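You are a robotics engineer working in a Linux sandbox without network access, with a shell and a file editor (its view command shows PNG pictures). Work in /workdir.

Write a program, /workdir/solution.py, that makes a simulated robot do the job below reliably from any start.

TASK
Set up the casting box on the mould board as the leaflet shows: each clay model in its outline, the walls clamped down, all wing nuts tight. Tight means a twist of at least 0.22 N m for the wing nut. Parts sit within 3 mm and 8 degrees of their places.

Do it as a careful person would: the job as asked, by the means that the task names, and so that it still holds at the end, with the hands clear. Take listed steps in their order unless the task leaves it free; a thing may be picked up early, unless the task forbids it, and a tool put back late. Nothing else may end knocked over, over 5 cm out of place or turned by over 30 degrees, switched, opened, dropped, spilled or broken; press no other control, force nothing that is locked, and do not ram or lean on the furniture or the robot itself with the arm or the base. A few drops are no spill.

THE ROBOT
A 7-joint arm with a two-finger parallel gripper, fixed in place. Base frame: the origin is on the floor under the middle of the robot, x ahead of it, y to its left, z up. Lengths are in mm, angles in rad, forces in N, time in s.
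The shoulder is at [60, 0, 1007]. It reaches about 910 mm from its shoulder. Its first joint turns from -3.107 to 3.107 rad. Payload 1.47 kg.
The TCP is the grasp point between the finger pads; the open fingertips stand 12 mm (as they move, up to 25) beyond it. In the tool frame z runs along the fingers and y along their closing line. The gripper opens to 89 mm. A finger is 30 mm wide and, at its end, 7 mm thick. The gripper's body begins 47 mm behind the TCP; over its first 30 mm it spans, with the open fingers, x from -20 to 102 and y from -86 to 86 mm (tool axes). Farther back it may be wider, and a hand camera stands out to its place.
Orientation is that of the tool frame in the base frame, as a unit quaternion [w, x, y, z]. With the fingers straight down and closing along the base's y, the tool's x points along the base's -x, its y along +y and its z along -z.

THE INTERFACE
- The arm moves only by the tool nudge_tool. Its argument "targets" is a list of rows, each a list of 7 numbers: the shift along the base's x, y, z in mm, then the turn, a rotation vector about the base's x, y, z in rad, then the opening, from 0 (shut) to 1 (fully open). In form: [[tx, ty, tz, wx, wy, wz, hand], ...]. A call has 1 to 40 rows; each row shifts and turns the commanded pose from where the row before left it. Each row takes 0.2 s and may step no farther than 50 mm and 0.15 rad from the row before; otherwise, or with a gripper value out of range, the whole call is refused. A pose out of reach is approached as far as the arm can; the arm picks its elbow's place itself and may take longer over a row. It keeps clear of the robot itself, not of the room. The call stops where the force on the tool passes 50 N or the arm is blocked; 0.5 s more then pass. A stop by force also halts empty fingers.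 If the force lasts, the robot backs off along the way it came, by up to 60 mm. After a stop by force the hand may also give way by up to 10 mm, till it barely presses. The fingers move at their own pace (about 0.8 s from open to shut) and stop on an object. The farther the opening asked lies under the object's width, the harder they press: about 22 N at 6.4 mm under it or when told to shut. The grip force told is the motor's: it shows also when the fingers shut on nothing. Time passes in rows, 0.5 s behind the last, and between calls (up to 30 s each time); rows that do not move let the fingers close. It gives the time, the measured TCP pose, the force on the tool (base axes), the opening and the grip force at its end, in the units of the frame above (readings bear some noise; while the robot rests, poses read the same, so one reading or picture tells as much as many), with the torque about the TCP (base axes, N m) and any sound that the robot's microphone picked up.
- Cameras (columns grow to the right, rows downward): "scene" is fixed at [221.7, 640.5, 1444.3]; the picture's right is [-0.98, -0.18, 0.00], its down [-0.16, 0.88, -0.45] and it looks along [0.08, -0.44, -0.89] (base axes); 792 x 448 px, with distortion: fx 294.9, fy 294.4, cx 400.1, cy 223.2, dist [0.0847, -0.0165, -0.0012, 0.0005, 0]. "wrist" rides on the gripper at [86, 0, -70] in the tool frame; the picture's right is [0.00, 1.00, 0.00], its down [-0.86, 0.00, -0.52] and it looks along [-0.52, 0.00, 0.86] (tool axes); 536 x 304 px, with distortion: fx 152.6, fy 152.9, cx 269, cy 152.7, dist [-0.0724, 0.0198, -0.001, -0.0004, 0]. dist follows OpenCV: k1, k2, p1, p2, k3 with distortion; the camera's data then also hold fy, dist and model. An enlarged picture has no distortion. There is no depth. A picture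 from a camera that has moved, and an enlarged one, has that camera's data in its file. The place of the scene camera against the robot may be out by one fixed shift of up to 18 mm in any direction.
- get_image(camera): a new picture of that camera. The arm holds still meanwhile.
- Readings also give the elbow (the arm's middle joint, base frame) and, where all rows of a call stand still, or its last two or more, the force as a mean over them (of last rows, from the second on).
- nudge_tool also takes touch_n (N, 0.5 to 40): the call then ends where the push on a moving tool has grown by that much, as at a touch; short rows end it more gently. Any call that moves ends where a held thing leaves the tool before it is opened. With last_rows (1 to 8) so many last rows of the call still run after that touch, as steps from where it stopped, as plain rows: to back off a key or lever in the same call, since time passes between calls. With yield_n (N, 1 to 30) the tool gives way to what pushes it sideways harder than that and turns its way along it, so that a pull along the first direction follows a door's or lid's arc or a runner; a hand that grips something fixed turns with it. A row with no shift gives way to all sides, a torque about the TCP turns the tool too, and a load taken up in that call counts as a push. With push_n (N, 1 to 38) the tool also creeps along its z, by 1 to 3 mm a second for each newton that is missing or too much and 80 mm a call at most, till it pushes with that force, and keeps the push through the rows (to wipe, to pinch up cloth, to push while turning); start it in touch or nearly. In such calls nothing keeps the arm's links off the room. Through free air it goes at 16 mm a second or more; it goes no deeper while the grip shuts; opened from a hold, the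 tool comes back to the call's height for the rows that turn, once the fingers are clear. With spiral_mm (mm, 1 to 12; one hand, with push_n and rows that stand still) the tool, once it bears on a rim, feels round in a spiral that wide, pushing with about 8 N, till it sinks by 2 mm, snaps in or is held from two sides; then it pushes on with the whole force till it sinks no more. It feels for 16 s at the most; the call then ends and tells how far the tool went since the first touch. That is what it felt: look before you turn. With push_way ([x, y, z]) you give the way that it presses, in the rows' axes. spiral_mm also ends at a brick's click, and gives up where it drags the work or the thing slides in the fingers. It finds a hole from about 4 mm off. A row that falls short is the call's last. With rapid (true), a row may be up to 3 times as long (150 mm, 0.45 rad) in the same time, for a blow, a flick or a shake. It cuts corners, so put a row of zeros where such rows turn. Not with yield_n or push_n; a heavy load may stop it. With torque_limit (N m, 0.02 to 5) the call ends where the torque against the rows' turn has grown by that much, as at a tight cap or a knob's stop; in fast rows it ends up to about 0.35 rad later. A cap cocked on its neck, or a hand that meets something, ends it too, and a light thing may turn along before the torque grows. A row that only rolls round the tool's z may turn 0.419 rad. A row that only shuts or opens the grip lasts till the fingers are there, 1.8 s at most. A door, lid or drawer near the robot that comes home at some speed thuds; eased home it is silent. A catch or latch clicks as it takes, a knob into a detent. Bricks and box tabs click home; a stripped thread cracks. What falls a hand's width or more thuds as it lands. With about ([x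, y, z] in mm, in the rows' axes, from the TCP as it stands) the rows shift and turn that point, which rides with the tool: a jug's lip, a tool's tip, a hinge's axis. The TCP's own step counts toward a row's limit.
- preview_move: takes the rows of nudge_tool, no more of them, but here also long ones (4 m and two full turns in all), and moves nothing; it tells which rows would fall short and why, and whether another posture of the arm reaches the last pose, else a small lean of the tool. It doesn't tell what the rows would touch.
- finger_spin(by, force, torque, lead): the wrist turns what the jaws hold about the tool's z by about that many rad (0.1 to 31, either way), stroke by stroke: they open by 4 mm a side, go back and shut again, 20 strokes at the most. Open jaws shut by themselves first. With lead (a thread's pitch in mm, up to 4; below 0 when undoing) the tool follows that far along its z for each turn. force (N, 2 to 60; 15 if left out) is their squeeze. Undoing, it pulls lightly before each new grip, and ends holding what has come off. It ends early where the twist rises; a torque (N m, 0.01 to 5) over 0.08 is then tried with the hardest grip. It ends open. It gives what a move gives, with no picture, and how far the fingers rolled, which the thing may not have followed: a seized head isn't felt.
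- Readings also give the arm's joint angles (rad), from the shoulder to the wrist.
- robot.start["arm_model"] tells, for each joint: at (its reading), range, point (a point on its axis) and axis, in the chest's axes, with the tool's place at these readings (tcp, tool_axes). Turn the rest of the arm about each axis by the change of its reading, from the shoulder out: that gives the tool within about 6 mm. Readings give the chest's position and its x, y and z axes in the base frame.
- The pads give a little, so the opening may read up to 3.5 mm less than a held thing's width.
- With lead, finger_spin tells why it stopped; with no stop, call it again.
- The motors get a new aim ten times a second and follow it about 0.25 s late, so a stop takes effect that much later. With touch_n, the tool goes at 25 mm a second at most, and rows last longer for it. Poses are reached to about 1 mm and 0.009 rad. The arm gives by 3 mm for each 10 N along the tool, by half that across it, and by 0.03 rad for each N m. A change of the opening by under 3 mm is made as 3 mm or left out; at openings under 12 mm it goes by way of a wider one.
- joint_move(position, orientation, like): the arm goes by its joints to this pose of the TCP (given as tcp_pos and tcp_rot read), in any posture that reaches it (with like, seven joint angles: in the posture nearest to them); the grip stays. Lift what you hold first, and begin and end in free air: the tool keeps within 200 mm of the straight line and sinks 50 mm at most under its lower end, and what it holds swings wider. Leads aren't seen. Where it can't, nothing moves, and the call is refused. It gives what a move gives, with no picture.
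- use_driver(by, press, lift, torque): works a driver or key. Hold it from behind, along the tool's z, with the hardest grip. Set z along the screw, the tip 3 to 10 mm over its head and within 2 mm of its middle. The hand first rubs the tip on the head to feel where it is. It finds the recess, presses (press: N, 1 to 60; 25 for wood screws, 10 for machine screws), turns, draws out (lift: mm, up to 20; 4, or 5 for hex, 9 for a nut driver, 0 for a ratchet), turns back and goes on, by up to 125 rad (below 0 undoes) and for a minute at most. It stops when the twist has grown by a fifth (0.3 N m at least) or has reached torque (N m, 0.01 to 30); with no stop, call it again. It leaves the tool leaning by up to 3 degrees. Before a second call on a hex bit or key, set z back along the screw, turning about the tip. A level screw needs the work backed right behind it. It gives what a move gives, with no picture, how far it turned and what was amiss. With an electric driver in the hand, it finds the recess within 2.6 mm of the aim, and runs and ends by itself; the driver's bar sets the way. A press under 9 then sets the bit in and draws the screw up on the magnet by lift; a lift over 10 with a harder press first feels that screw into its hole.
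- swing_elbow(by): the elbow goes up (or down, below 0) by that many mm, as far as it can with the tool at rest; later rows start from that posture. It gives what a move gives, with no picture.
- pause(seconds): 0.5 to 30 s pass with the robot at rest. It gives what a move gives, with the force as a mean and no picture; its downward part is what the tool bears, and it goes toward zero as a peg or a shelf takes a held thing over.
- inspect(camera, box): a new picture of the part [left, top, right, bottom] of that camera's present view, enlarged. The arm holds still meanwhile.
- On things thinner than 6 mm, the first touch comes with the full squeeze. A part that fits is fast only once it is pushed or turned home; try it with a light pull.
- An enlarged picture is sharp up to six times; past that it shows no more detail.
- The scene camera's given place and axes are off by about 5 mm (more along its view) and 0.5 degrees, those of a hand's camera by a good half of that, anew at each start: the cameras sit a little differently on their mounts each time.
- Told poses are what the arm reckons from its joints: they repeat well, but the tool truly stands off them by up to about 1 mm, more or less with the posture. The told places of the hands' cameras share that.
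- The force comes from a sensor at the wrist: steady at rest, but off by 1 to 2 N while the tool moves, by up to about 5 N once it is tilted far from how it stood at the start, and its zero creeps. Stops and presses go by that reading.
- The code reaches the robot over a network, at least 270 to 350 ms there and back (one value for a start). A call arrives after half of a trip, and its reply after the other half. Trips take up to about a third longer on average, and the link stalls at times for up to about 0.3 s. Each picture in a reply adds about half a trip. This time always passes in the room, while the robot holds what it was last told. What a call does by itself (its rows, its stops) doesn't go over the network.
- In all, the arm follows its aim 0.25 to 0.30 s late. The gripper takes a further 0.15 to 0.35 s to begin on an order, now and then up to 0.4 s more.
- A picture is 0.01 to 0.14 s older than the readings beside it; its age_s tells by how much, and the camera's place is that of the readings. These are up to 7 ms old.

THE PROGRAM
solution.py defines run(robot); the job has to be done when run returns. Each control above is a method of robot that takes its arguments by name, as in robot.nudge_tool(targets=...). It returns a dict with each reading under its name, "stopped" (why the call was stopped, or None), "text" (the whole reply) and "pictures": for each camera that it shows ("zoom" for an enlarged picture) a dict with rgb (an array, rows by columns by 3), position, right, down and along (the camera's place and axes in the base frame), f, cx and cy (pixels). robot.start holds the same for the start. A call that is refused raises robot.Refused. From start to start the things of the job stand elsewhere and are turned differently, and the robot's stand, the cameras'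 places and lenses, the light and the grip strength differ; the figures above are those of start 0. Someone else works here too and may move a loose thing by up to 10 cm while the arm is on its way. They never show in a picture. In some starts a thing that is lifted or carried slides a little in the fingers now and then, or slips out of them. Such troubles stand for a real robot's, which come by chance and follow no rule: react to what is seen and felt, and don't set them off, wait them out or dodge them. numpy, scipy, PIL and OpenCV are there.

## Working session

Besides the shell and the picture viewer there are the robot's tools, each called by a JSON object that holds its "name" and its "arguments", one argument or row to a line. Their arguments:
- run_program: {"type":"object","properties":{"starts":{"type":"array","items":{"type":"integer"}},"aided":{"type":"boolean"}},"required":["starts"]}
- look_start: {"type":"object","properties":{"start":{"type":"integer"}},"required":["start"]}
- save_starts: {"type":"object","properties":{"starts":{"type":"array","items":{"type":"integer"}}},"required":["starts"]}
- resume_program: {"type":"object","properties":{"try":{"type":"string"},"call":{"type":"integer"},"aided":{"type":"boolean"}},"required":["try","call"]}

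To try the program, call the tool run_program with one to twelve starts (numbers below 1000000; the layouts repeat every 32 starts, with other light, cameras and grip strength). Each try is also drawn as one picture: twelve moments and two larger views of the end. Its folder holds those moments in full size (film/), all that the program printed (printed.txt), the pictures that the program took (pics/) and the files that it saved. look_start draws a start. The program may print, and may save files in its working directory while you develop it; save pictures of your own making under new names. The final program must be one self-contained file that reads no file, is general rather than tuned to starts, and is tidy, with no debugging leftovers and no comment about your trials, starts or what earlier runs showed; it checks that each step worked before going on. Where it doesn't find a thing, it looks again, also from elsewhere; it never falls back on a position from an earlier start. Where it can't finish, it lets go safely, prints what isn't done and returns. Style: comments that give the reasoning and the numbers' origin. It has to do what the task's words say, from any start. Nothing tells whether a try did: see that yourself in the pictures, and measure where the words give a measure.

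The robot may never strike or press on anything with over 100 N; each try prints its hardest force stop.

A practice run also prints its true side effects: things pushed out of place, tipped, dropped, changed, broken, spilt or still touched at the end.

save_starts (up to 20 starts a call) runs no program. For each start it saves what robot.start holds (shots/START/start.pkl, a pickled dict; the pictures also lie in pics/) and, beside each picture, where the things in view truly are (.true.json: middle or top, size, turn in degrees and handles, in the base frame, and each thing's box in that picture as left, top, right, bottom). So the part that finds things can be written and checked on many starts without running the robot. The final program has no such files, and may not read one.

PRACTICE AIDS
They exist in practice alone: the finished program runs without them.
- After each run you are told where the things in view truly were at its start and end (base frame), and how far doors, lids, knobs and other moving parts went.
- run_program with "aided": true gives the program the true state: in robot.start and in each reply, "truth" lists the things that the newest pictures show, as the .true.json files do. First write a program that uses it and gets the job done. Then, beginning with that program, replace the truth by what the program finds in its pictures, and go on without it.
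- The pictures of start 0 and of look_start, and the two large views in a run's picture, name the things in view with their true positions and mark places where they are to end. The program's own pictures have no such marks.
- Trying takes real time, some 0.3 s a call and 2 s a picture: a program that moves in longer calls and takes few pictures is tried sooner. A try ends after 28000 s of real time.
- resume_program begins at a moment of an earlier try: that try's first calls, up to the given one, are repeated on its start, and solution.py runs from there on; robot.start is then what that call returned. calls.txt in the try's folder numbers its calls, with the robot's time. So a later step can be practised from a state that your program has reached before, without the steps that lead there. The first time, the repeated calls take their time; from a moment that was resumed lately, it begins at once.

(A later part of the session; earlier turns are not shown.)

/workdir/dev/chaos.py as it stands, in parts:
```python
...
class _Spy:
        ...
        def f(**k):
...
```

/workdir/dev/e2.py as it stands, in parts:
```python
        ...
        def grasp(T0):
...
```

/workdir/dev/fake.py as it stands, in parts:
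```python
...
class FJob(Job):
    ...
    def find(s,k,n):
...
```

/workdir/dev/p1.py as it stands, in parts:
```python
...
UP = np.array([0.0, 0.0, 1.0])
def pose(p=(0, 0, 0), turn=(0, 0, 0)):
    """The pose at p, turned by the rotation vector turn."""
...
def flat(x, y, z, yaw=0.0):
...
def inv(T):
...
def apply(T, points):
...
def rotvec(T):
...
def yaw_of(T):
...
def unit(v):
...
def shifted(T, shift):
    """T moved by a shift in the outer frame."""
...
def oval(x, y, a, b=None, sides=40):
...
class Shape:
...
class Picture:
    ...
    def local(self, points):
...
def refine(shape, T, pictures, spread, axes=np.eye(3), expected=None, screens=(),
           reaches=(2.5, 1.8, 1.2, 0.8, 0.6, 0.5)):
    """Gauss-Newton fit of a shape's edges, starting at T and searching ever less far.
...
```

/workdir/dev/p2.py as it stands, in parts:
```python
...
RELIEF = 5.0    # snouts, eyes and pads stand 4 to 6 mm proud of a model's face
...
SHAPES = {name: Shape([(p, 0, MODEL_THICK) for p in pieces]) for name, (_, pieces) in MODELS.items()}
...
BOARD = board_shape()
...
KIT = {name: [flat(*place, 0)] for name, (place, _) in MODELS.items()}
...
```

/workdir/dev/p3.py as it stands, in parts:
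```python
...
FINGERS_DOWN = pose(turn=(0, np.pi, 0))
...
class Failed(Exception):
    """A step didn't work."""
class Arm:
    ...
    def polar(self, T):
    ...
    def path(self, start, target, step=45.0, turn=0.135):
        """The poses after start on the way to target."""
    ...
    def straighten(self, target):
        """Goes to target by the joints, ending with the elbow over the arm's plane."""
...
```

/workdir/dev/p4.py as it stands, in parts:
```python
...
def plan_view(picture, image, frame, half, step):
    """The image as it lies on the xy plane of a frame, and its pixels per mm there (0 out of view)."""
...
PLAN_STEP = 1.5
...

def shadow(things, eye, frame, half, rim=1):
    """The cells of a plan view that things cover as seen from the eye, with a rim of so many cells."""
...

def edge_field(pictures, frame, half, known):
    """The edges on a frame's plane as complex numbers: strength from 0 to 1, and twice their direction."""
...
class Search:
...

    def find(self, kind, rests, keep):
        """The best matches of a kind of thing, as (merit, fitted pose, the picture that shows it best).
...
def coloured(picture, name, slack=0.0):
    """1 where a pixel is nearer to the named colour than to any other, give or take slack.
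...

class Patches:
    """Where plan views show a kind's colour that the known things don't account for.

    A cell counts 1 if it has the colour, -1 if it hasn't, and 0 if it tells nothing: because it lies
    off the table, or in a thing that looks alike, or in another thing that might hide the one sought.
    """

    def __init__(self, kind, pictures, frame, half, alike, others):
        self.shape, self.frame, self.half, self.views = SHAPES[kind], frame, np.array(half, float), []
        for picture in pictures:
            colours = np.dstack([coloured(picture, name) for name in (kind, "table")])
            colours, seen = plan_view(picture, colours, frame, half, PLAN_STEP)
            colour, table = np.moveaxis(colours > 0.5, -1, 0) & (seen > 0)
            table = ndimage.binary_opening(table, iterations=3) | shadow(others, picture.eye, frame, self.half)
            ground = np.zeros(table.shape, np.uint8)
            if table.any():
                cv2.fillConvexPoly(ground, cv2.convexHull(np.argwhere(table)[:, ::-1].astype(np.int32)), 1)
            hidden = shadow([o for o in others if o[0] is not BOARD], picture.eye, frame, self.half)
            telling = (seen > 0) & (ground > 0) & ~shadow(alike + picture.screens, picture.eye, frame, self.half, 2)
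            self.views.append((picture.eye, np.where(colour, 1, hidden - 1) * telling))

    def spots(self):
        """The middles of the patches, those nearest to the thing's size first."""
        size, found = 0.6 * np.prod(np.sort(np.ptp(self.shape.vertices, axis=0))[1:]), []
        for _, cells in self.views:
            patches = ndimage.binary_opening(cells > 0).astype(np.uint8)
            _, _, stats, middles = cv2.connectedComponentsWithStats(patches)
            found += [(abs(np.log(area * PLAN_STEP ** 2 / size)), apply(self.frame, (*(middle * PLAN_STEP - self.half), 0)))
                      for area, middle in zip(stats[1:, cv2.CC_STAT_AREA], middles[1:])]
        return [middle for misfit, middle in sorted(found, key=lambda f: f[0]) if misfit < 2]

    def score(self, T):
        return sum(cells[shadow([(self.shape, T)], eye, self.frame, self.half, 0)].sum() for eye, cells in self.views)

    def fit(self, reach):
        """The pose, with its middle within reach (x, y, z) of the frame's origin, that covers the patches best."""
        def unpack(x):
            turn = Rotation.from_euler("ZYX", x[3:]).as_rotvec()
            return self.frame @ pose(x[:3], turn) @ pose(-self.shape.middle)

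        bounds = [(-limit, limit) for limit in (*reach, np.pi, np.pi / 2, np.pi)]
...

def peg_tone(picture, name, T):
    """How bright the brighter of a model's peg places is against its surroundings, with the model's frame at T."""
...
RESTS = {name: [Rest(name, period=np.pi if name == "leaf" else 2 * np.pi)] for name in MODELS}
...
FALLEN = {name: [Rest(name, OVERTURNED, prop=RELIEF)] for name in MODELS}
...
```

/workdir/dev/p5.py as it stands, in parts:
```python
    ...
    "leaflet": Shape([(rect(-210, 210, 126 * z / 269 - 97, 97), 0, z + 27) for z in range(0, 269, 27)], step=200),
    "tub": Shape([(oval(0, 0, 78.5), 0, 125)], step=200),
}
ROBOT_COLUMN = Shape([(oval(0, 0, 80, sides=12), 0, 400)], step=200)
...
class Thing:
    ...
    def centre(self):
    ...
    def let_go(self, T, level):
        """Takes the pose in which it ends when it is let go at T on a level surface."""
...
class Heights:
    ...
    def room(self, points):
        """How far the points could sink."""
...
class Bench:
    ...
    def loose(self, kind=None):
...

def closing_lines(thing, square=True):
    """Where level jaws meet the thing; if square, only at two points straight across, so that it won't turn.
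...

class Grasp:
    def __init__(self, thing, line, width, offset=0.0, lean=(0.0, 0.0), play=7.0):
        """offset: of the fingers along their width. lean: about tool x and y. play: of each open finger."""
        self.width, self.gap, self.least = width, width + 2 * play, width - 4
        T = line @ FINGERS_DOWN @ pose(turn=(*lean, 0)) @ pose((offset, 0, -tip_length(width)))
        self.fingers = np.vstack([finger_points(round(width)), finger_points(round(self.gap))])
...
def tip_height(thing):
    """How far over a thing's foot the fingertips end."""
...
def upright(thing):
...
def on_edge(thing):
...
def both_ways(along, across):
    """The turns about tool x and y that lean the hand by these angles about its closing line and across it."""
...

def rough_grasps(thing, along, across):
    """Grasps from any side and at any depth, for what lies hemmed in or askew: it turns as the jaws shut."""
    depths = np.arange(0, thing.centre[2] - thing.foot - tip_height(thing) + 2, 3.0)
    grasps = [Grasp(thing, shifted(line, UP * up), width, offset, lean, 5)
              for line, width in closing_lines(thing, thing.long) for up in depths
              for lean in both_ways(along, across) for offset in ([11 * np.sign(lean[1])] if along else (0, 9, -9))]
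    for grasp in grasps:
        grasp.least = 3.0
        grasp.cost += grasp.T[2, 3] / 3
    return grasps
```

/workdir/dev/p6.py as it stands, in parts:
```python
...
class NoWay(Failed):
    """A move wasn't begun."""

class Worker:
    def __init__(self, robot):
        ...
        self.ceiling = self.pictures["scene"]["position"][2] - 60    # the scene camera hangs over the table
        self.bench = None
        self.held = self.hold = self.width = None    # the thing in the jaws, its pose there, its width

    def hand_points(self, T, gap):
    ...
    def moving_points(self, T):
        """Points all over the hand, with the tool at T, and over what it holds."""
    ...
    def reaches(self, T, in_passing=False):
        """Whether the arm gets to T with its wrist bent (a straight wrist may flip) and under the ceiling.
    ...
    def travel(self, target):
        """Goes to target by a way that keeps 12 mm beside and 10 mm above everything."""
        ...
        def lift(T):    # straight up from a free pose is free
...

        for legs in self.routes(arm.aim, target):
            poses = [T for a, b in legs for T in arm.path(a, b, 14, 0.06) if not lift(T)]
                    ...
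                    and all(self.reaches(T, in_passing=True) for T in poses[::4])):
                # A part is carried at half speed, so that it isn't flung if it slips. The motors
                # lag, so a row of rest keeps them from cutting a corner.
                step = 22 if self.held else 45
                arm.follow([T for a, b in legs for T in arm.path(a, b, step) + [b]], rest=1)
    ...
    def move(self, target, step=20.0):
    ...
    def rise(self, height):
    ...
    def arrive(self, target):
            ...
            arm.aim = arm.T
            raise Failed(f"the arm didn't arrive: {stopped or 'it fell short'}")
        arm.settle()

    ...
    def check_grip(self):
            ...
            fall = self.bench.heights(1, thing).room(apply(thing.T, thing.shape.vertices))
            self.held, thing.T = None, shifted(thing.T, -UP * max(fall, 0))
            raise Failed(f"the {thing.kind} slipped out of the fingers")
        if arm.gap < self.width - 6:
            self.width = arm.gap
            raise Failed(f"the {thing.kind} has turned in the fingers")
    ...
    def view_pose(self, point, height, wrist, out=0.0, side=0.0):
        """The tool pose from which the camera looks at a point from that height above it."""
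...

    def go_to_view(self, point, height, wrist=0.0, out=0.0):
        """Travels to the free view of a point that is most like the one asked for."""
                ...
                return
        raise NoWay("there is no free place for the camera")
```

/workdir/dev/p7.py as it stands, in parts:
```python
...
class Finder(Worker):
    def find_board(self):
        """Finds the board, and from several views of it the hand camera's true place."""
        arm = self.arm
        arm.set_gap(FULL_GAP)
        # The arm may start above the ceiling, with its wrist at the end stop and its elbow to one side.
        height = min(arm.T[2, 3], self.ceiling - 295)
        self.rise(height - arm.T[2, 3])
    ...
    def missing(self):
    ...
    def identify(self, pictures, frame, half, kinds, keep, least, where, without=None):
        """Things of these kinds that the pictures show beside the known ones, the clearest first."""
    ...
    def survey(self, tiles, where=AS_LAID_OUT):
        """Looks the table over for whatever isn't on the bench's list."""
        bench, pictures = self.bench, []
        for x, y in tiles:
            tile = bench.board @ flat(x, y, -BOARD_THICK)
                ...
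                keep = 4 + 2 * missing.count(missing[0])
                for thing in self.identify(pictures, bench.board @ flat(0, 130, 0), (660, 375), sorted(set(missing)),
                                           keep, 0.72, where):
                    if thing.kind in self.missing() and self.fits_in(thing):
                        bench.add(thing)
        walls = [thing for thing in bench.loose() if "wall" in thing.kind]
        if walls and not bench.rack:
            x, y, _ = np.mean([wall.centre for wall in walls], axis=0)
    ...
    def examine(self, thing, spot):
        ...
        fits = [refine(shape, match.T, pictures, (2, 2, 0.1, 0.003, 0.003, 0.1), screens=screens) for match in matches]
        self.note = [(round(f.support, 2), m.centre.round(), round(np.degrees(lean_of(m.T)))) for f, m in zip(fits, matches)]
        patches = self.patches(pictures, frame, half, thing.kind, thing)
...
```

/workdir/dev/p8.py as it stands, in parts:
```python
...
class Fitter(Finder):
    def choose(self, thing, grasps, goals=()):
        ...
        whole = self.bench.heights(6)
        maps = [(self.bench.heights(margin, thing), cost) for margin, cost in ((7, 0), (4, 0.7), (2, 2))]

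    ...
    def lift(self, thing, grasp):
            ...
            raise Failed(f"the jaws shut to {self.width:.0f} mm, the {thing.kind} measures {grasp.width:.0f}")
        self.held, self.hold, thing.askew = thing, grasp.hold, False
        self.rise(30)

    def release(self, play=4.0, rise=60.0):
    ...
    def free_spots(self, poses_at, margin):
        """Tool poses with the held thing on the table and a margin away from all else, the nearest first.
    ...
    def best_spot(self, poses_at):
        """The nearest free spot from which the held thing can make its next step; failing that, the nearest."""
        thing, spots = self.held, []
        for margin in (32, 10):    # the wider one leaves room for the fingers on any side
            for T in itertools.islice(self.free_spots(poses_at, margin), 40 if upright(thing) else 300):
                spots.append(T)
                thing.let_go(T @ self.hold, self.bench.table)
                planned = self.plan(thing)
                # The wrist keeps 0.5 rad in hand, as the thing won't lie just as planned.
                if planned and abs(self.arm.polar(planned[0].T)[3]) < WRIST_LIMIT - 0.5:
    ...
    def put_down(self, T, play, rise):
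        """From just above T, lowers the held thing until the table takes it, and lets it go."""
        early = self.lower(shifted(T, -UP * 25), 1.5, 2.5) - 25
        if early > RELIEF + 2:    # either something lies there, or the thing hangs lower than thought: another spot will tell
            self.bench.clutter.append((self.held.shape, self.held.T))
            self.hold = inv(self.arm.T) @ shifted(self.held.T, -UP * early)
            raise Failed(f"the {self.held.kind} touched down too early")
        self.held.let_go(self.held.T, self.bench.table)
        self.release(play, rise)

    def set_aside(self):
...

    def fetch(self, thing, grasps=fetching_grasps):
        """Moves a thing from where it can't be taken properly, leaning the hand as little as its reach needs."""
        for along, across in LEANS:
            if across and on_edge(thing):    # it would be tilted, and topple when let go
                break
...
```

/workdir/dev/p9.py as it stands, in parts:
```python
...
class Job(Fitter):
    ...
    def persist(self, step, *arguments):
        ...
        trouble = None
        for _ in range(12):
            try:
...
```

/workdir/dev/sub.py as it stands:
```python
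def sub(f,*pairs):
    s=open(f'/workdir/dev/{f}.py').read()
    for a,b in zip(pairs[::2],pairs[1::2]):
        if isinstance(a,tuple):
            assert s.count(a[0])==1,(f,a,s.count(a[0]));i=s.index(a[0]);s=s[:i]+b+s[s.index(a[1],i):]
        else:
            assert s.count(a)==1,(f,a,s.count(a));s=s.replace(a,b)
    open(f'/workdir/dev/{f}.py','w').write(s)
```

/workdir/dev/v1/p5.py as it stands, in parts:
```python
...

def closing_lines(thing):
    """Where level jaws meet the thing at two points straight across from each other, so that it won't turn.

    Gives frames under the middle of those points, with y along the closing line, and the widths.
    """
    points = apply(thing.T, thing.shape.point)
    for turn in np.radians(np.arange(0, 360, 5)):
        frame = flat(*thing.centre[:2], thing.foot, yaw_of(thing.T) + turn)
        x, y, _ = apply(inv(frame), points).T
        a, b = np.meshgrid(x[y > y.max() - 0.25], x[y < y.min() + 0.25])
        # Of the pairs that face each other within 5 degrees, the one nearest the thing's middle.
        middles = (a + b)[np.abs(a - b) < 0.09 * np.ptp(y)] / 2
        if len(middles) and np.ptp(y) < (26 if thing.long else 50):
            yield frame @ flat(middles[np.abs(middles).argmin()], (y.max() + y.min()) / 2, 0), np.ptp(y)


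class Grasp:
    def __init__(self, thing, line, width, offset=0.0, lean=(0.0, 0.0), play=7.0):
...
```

View /tmp/m.png

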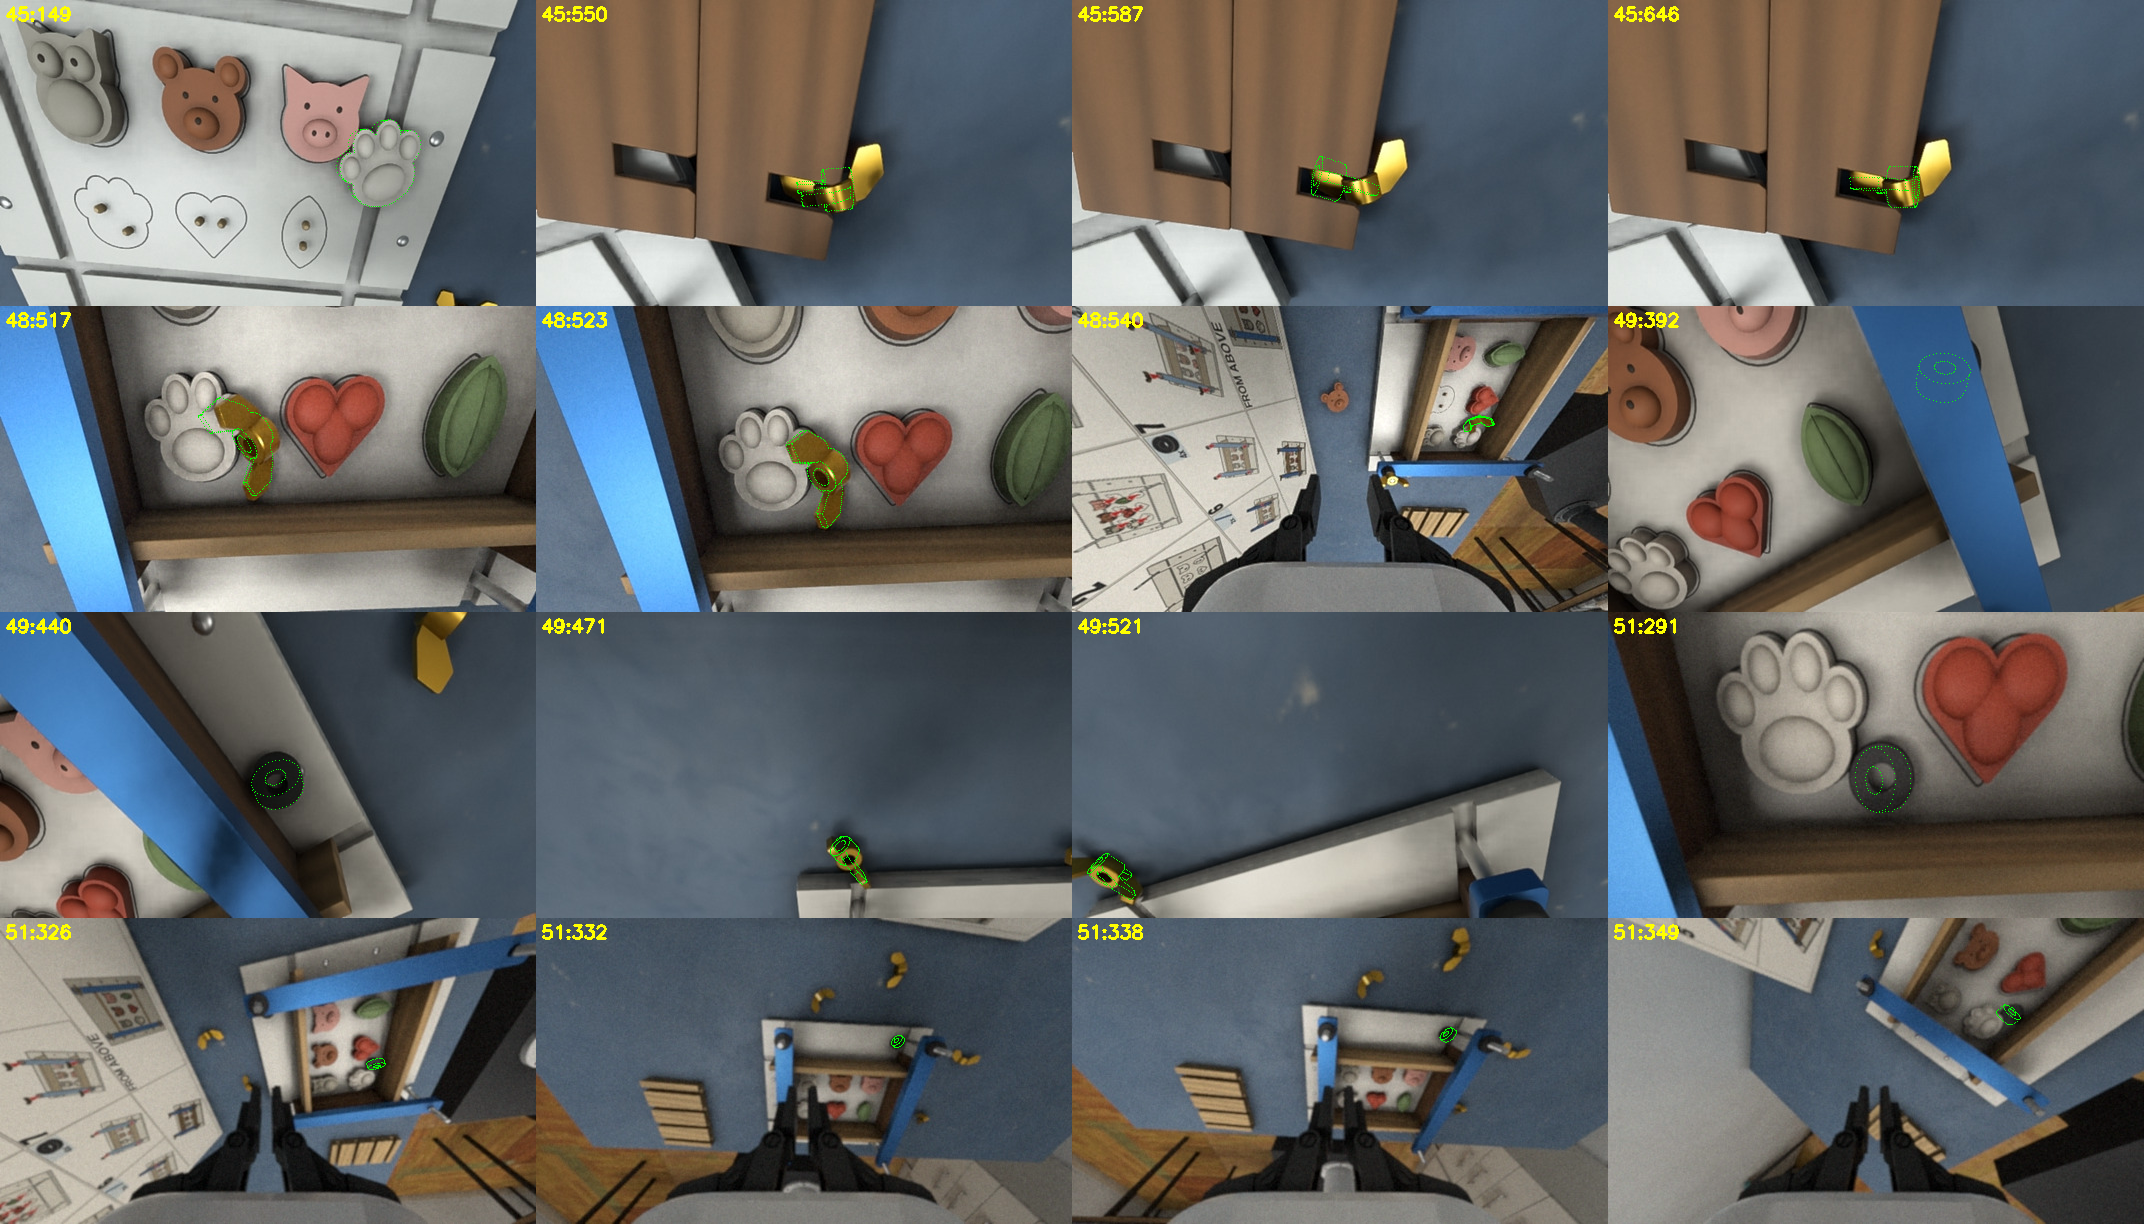

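```bash
cd /workdir && cat > /tmp/e.py <<'E'
import sys;sys.path.insert(0,'dev')
from sub import sub
sub('p4',('def shadow(things','def edge_field'),'''def shadow(things, eye, frame, half, step=PLAN_STEP, rim=1.5):
    """The cells of a plan view that things cover as seen from the eye, with a rim round them."""
    mask = np.zeros([int((2 * h + 0.01) / step) + 1 for h in half[::-1]], np.uint8)
    to_frame = inv(frame)
    eye = apply(to_frame, eye)
    for shape, T in things:
        for corners in shape.corners:
            corners = apply(to_frame @ T, corners)
            flattened = eye[:2] + (corners - eye)[:, :2] * eye[2] / (eye[2] - corners[:, 2:]).clip(20)
            cv2.fillConvexPoly(mask, cv2.convexHull(np.round((flattened + half) / step).astype(np.int32)), 1)
    return cv2.dilate(mask, np.ones((2 * round(rim / step) + 1,) * 2, np.uint8)) > 0


''',('class Patches:','def peg_tone'),'''class Patches:
    """Where plan views show a kind's colour that the known things don't account for.

    A cell counts for the thing if it has the colour and against it if it hasn't. It doesn't count if it
    lies off the table, or in a thing that looks alike, or in another thing that might hide the one sought.
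    """

    def __init__(self, kind, pictures, frame, half, alike, others):
        self.shape, self.frame, self.half, self.views = SHAPES[kind], frame, np.array(half, float), []
        self.step = np.clip(max(half) / 120, 0.5, PLAN_STEP)
        for picture in pictures:
            colours = np.dstack([coloured(picture, name) for name in (kind, "table")])
            colours, seen = plan_view(picture, colours, frame, half, self.step)
            colour, table = np.moveaxis(colours > 0.5, -1, 0) & (seen > 0)
            table = ndimage.binary_opening(table, iterations=3) | self.shadow(others, picture.eye)
            ground = np.zeros(table.shape, np.uint8)
            if table.any():
                cv2.fillConvexPoly(ground, cv2.convexHull(np.argwhere(table)[:, ::-1].astype(np.int32)), 1)
            hidden = self.shadow([(shape, T) for shape, T in others if shape is not BOARD], picture.eye)
            telling = (seen > 0) & (ground > 0) & ~self.shadow(alike + picture.screens, picture.eye, 3)
            # Blur and glints rob a thing of colour more often than they lend it to its surroundings.
            self.views.append((picture.eye, np.where(colour, 1, (hidden - 1) / 2) * telling))

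    def shadow(self, things, eye, rim=0):
        return shadow(things, eye, self.frame, self.half, self.step, rim)

    def spots(self):
        """The middles of the patches, those nearest to the thing's size first."""
        size, found = 0.6 * np.prod(np.sort(np.ptp(self.shape.vertices, axis=0))[1:]) / self.step ** 2, []
        for _, cells in self.views:
            _, _, stats, middles = cv2.connectedComponentsWithStats(ndimage.binary_opening(cells > 0).astype(np.uint8))
            found += zip(np.abs(np.log(stats[1:, cv2.CC_STAT_AREA] / size)), middles[1:] * self.step - self.half)
        return [apply(self.frame, (*middle, 0)) for misfit, middle in sorted(found, key=lambda f: f[0]) if misfit < 2.3]

    def covered(self, T):
        """The counts of the cells that the thing covers at T."""
        return np.concatenate([cells[self.shadow([(self.shape, T)], eye)] for eye, cells in self.views])

    def fit(self, reach):
        """The pose, with its middle within reach (x, y, z) of the frame's origin, that covers the patches best."""
        def unpack(x):
            return self.frame @ pose(x[:3], Rotation.from_euler("ZYX", x[3:]).as_rotvec()) @ pose(-self.shape.middle)

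        bounds = [(-limit, limit) for limit in (*reach, np.pi, np.pi / 2, np.pi)]
        return unpack(optimize.differential_evolution(lambda x: -self.covered(unpack(x)).sum(), bounds, maxiter=100,
                                                      tol=0, polish=False, seed=0).x)


''')
sub('p5','''    "tub": Shape([(oval(0, 0, 78.5), 0, 125)], step=200),
}''','''    "tub": Shape([(oval(0, 0, 78.5), 0, 125)], step=200),
}''','''        self.width, self.gap, self.least = width, width + 2 * play, width - 4
''','''        self.width, self.gap, self.least = width, width + 2 * play, width - 4
''',('def closing_lines','class Grasp'),'''def closing_lines(thing):
    """Where level jaws meet the thing at two points straight across, so that it won't turn.

    Gives frames under the middle of those points, with y along the closing line, and the widths.
    """
    points = apply(thing.T, thing.shape.point)
    for turn in np.radians(np.arange(0, 360, 5)):
        frame = flat(*thing.centre[:2], thing.foot, yaw_of(thing.T) + turn)
        x, y, _ = apply(inv(frame), points).T
        a, b = np.meshgrid(x[y > y.max() - 0.25], x[y < y.min() + 0.25])
        # Of the pairs that face each other within 5 degrees, the one nearest the thing's middle.
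        middles = (a + b)[np.abs(a - b) < 0.09 * np.ptp(y)] / 2
        if len(middles) and np.ptp(y) < (55 if thing.long else 50):
            yield frame @ flat(middles[np.abs(middles).argmin()], (y.max() + y.min()) / 2, 0), np.ptp(y)


''')
s=open('dev/p5.py').read();s=s[:s.index('def rough_grasps')]+'''def rough_grasps(thing, along, across):
    """Grasps of any part that stands out, for what lies hemmed in or askew: it may turn as the jaws shut."""
    points, grasps = apply(thing.T, thing.shape.point), []
    stations, turns = (range(-90, 91, 15), (0, 180)) if thing.long else ([0], range(0, 360, 15))
    for station, turn in itertools.product(stations, np.radians(turns)):
        frame = flat(*thing.centre[:2], 0, yaw_of(thing.T) + turn) @ flat(station, 0, 0)
        x, y, z = (local := apply(inv(frame), points))[np.abs(local[:, 0]) < 25].T
        for tips in np.arange(z.min() + 1, z.max() - 3.5, 3):    # the pads need 3.5 mm to hold
            upper = z > tips - 1
            middle = [(v[upper].max() + v[upper].min()) / 2 for v in (x, y)]
            line, width = frame @ flat(*middle, tips - tip_height(thing)), np.ptp(y[upper])
            # Sides that don't face each other at one height tend to spring out of the jaws.
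            skew = abs(z[upper][y[upper].argmax()] - z[upper][y[upper].argmin()]) / max(width, 4) * thing.askew
            for lean, play in itertools.product(both_ways(along, across), (5, 2)):
                for offset in [12 * np.sign(lean[1])] if along else [0] if thing.long else (0, 8, -8, 13, -13):
                    grasps.append(Grasp(thing, line, width, offset, lean, play))
                    grasps[-1].least = 3.0
                    grasps[-1].cost += 30 / (z.max() - tips) + min(skew, 1)
    return grasps
'''
open('dev/p5.py','w').write(s)
sub('p6','''class Worker:''','''class FellShort(Failed):
    """The arm ended near its aim, but didn't reach it."""


class Worker:''','''        self.bench = None
''','''        self.bench = None
        self.elbow_play = 0.3    # each move lets the elbow drift sideways a little, which eats up reach
''',('''        for legs in self.routes(arm.aim, target):''','''                # A part is carried'''),'''        def free(T):    # it isn't known to 25 mm how far down a thing hangs that was taken askew
            return heights.room(self.moving_points(T)) > (35 if self.held and self.held.askew else 10)

        # A part is carried low for as far as the way is free, so that it stays near if it slips.
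        level = arm.path(arm.aim, shifted(target, UP * (arm.aim[2, 3] - target[2, 3])), 14, 0.06) if self.held else []
        routes = itertools.chain(([(arm.aim, start)] + legs for start in list(itertools.takewhile(free, level))[-2:-1]
                                  for legs in self.routes(start, target)), self.routes(arm.aim, target))
        for legs in routes:
            poses = [T for a, b in legs for T in arm.path(a, b, 14, 0.06) if not lift(T)]
            if all(map(free, poses)) and all(self.reaches(T, in_passing=True) for T in poses[::4]):
''','''                # A part is carried at half speed, so that it isn't flung if it slips. The motors
                # lag, so a row of rest keeps them from cutting a corner.
''','''                # It also goes at half speed. The motors lag, so a row of rest keeps them from cutting a corner.
''','''            raise Failed(f"the arm didn't arrive: {stopped or 'it fell short'}")
''','''            if stopped:
                raise Failed(f"the arm didn't arrive ({stopped})")
            self.elbow_play = 0.1
            raise FellShort("the arm fell short")
''','''        if arm.gap < self.width - 6:
''','''        if arm.gap < self.width - 6 and not thing.askew:
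''',('''    def go_to_view''','''        raise NoWay("there is no free place'''),'''    def go_to_view(self, point, height, wrist=0.0, out=0.0, side=0.0):
        """Travels to the free view of a point that is most like the one asked for."""
        arm, heights = self.arm, self.bench.heights(14)
        options = sorted(itertools.product((1, 0.87, 0.75, 1.25, 1.5), {wrist, 0, 1.2, -1.2, 2.3, -2.3},
                                           np.arange(-0.36, 0.9, 0.12)),
                         key=lambda o: abs(o[0] - 1) + abs(o[1] - wrist) / 2 + abs(o[2] - out))
        poses = (self.view_pose(point, height * scale, turn, lean, side) for scale, turn, lean in options)
        free = (T for T in poses if heights.room(self.moving_points(T)) > 15 and self.reaches(T))
        for T in itertools.islice(free, 6):
            with contextlib.suppress(NoWay):
                with contextlib.suppress(FellShort):    # the picture is as good from near by
                    self.travel(T)
                if abs(arm.joints[2]) > self.elbow_play and not side and heights.room(self.moving_points(T)) > 40:
                    arm.straighten(T)
                return
''','''            self.held, thing.T = None, shifted(thing.T, -UP * max(fall, 0))
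''','''            self.held, thing.T, thing.askew = None, shifted(thing.T, -UP * max(fall, 0)), True
''')
sub('p7',('''        self.note =''','''    def find(self'''),'''        fit, match = max(zip(fits, matches), key=lambda pair: pair[0].support, default=(None, None))
        if fit and fit.support > 0.68:
            thing.T, thing.askew = match.T, match.askew
            return True
        patches = self.patches(pictures, frame, half, thing.kind, thing)
        if not patches.spots():
            return False
        fit = refine(shape, patches.fit(reach), pictures, (3, 3, 3, 0.1, 0.1, 0.1), screens=screens)
        if fit.support < 0.4 or patches.covered(fit.T).mean() < 0.35:
            return False
        thing.T, thing.askew = fit.T, True
        return True

''','''        walls = [thing for thing in bench.loose() if "wall" in thing.kind]
''','''        for kind in set(self.missing()) & set(KIT) if where == ANY_LEVEL else []:
            for spot in self.patches(pictures, frame, half, kind).spots()[:1]:
                bench.things.append(Thing(kind, flat(*spot) @ pose(-SHAPES[kind].middle), askew=True))
        walls = [thing for thing in bench.loose() if "wall" in thing.kind]
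''','''        bench, pictures = self.bench, []
        for x, y in tiles:''','''        bench, pictures, frame, half = self.bench, [], self.bench.board @ flat(0, 130, 0), (660, 375)
        for x, y in tiles:''','''                for thing in self.identify(pictures, bench.board @ flat(0, 130, 0), (660, 375), sorted(set(missing)),
                                           keep, 0.72, where):''','''                for thing in self.identify(pictures, frame, half, sorted(set(missing)), keep, 0.72, where):''')
sub('p8','''((7, 0), (4, 0.7), (2, 2))]''','''((7, 0), (4, 0.7), (2, 2), (0.5, 5))]''',
'''        self.held, self.hold, thing.askew = thing, grasp.hold, False
        self.rise(30)
''','''        self.held, self.hold = thing, grasp.hold
        self.rise(30)
''',('''        thing, spots = self.held, []
''','''                thing.let_go(T @ self.hold'''),'''        thing, spots = self.held, []
        for margin in (55, 32, 10)[not thing.askew:]:    # room to topple, or for the fingers on any side
            for T in itertools.islice(self.free_spots(poses_at, margin), 40 if upright(thing) else 300):
                if thing.askew:
                    return T
                spots.append(T)
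''',('''        if early > RELIEF''','''            self.bench.clutter'''),'''        if early > RELIEF + 2 and not self.held.askew:
            # Either something lies there, or the thing hangs lower than thought: another spot will tell.
''','''        self.held.let_go(self.held.T, self.bench.table)
        self.release(play, rise)
''','''        if abs(self.arm.aim[2, 1]) > 0.1:    # the lower finger sinks as it opens
            self.rise(play * abs(self.arm.aim[2, 1]))
        self.held.let_go(self.held.T, self.bench.table)
        self.release(play, rise)

    def righted(self):
        """The tool's turn that brings the held thing toward its nearest rest, as far as a lean of 35 degrees allows."""
        tool, kind = pose(turn=rotvec(self.arm.T)), self.held.kind
        if not self.held.askew:
            return tool
        ups = [((tool @ self.hold)[:3, :3] @ rest.T[2, :3] * side, 0.5 * (rest not in RESTS[kind]))
               for rest in RESTS[kind] + FALLEN.get(kind, []) for side in (1, -1)[:1 + (kind in ("bar", "washer"))]]
        up, _ = min(ups, key=lambda up: np.arccos(0.999 * up[0][2]) + up[1])
        turns = (pose(turn=unit(np.cross(up, UP)) * angle) @ tool
                 for angle in np.linspace(np.arccos(0.999 * up[2]), 0, 20))
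        return next((T for T in turns if -T[2, 2] > np.cos(0.61)), tool)
''',('''        arm = self.arm

        def poses_at(spot):
            swing''','''    def fetch('''),'''        arm, askew, tool = self.arm, self.held.askew, self.righted()

        def poses_at(spot):
            swing = arm.polar(flat(*spot) @ FINGERS_DOWN)[0] - arm.polar(arm.T)[0]
            turns = (0, 0.5, -0.5, 1, -1, 1.5, -1.5)
            return filter(self.reaches, (flat(*spot, swing + turn) @ tool for turn in turns))

        T = self.best_spot(poses_at)
        self.travel(shifted(T, UP * (40 if askew else 25)))
        self.put_down(T, 7, 0)
        if askew:    # going straight up, a leaning finger would push it back
            self.move(arm.aim @ pose(-UP * 30))
        self.rise(60)

''','''            if across and on_edge(thing):    # it''','''            if across and on_edge(thing) and not thing.askew:    # it''')
sub('p9','for _ in range(12):','for _ in range(20):')
E
python3 /tmp/e.py; sh mk.sh; cat dev/fake2.py; cat dev/fake.py | head -60
```

```text
"""planning only: fallen parts"""
src=open('dev/fake.py').read();exec(src[:src.index('for i in (range')])
FJob.lift=lambda s,t,g:(setattr(s.arm,'want',g.width),Job.lift(s,t,g))
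def _su(s,t,g): s.log.append('tip '+t.kind);Job.stand_up(s,t,g)
FJob.stand_up=_su
for i in range(*map(int,sys.argv[1:3])):
    n=i%20;name,th,rack=LAY[i%len(LAY)];rng=np.random.default_rng(i)
    class R: pass
    r=R();r.start=pickle.load(open(f'shots/{n}/start.pkl','rb'));r.Refused=KeyError
    j=FJob(r);B=BO[n][0];yaw=yaw_of(B)
    if np.cos(yaw+1.18)<0: yaw+=np.pi
    B=flat(*B[:2,3],758,yaw);j.bench=b=Bench(B,j.arm.shoulder);t0=time.time()
    j.arm.T=j.arm.aim=j.view_pose(B[:3,3],215,0,-.15 if j.reaches(j.view_pose(B[:3,3],215,0,-.15)) else 0)
    for k,T in th: b.add(Thing(k,B@T))
    b.rack=[(RACK,B@T) for T in rack]
    try:
        m=b.loose(list(MODELS)[i%6])[0];m.T=m.T@pose((0,0,17),(0,np.pi,0))
        j.assemble(MODELS)
        for kind in ('long wall','short wall'):
            j.persist(j.install,kind,KIT[kind][0])
            w=b.loose(kind)[0];h=b.heights(3,w)
            for _ in range(3000):
                p=w.centre+(B[:3,3]-w.centre)*rng.random()+rng.normal(0,60,3)
                T=flat(*p[:2],740,rng.random()*6.3)@FALLEN[kind][0].T
                if h.room(apply(T,w.shape.point))>-1 and b.on_table([p],0): w.T=T;break
            else: j.log.append('noplace')
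            j.log.append('r %.0f'%j.arm.radius(w.centre))
            j.persist(j.install,kind,KIT[kind][1])
        res='ok'
    except Failed as e: res='FAILED '+str(e)
    print(i,n,name,res,j.log[:12],'%.0fs'%(time.time()-t0),flush=True)
"""python3 dev/fake.py a b : planning only, with a perfect robot, on mixed layouts"""
from tr import *
LAY=[]
for f in sorted(glob.glob('runs/*/trace.pkl')):
    if os.path.basename(os.path.dirname(f))>='016' and os.path.basename(os.path.dirname(f))<'022':
        st=pickle.load(open(f,'rb'))['states'].get('survey')
        if st and len(st['things'])>=21:
            th=[(k,inv(st['B'])@T) for k,T,_ in st['things']]
            if not any(k=='tub' for k,_ in th): th.append(('tub',flat(401,379,-18)))
            LAY.append((f.split('/')[1],th,[inv(st['B'])@T for T in st['rack']]))
BO=pickle.load(open('dev/boards.pkl','rb'))
class FArm(Arm):
    want=None;n=0
    def call(s,c,**k):
        s.stopped=None
        if c=='joint_move': return
        T=s.aim
        for r in k['targets']:
            assert np.linalg.norm(r[:3])<=50 and np.linalg.norm(r[3:6])<=(0.419 if np.linalg.norm(r[3:5])<1e-3 and np.linalg.norm(r[:3])<2 else 0.15),r
            T=stepped(T,np.array(r[:6]),np.eye(3));s.n+=1
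        s.T=T;s.gap=max(r[6]*FULL_GAP,s.want if r[6]==0 else 0)
class FJob(Job):
    def __init__(s,r):
        Job.__init__(s,r);s.arm=FArm(r);s.arm.joints[2]=0;s.log=[]
    def look(s,p): return None
    def find(s,k,n):
        s.last=s.bench.loose(k)[0];s.last=Job.find(s,k,n);return s.last
    def locate(s,t):
        wrist = wrap(s.arm.polar(t.T @ FINGERS_DOWN)[3] + np.pi / 2, np.pi) if t.long else 0.0
        s.go_to_view(t.centre,210 if t.long else 150,wrist);return True
    def pick(s,t,g): s.arm.want=g.width;Job.pick(s,t,g)
    def set_aside(s): s.log.append('aside '+s.held.kind);Job.set_aside(s)
    def measure_hold(s): pass
    def shove(s,t): s.arm.want=0;r=Job.shove(s,t);s.log.append(f'shove {t.kind} {r}');return r
    def sits(s,*a): return True
    def lower(s,T,step,touch):
        up={2.5:25,3:4,7:4}.get(touch,0);return Job.lower(s,shifted(T,UP*up),step,touch)+up
    def screw_on(s,p):
        nut=s.bench.part_at('nut',p);s.arm.want=16;s.arm.set_gap(52);s.travel(shifted(s.grip_nut(nut),UP*32));s.lower(s.grip_nut(nut),4,4);s.regrip(nut);s.turn_nut(nut,33,.4);s.release(8);return True
    def tighten(s,p,*a):
        nut=s.bench.part_at('nut',p);s.arm.set_gap(52);s.travel(shifted(s.grip_nut(nut),UP*32));s.lower(s.grip_nut(nut),4,4);s.regrip(nut);s.turn_nut(nut,1,.4);s.release(8);return True
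import builtins
builtins.print,_p=lambda *a,**k:None if str(a[0]).startswith('Trying') else _p(*a,**k),print
for i in (range(*map(int,sys.argv[1:3])) if sys.argv[1]!='-' else map(int,sys.argv[2:])):
    n=i%20;name,th,rack=LAY[(i*7+i//20)%len(LAY)]
    if i>=1000: name,th,rack=LAY[i-1000];n=int(name.split('start')[1])%32
    class R: pass
    r=R();r.start=pickle.load(open(f'shots/{n}/start.pkl','rb'));r.Refused=KeyError
    j=FJob(r);B=BO[n][0];yaw=yaw_of(B)
    if np.cos(yaw+1.18)<0: yaw+=np.pi
    B=flat(*B[:2,3],758,yaw);j.bench=Bench(B,j.arm.shoulder);t0=time.time()
    try:
        j.arm.T=j.arm.aim=j.view_pose(B[:3,3],215,0,-.15 if j.reaches(j.view_pose(B[:3,3],215,0,-.15)) else 0)
        for x,y in TILES[0]+TILES[1]:
            try: j.go_to_view((B@flat(x,y,-18))[:3,3],300,out=.36)
            except NoWay: j.log.append(f'tile {x} {y}')
        for k,T in th: j.bench.add(Thing(k,B@T))
        j.bench.rack=[(RACK,B@T) for T in rack]
        j.assemble(MODELS);j.persist(j.review_models);j.assemble(KIT);j.clamp();j.persist(j.review_models);res='ok'
    except Failed as e:
```

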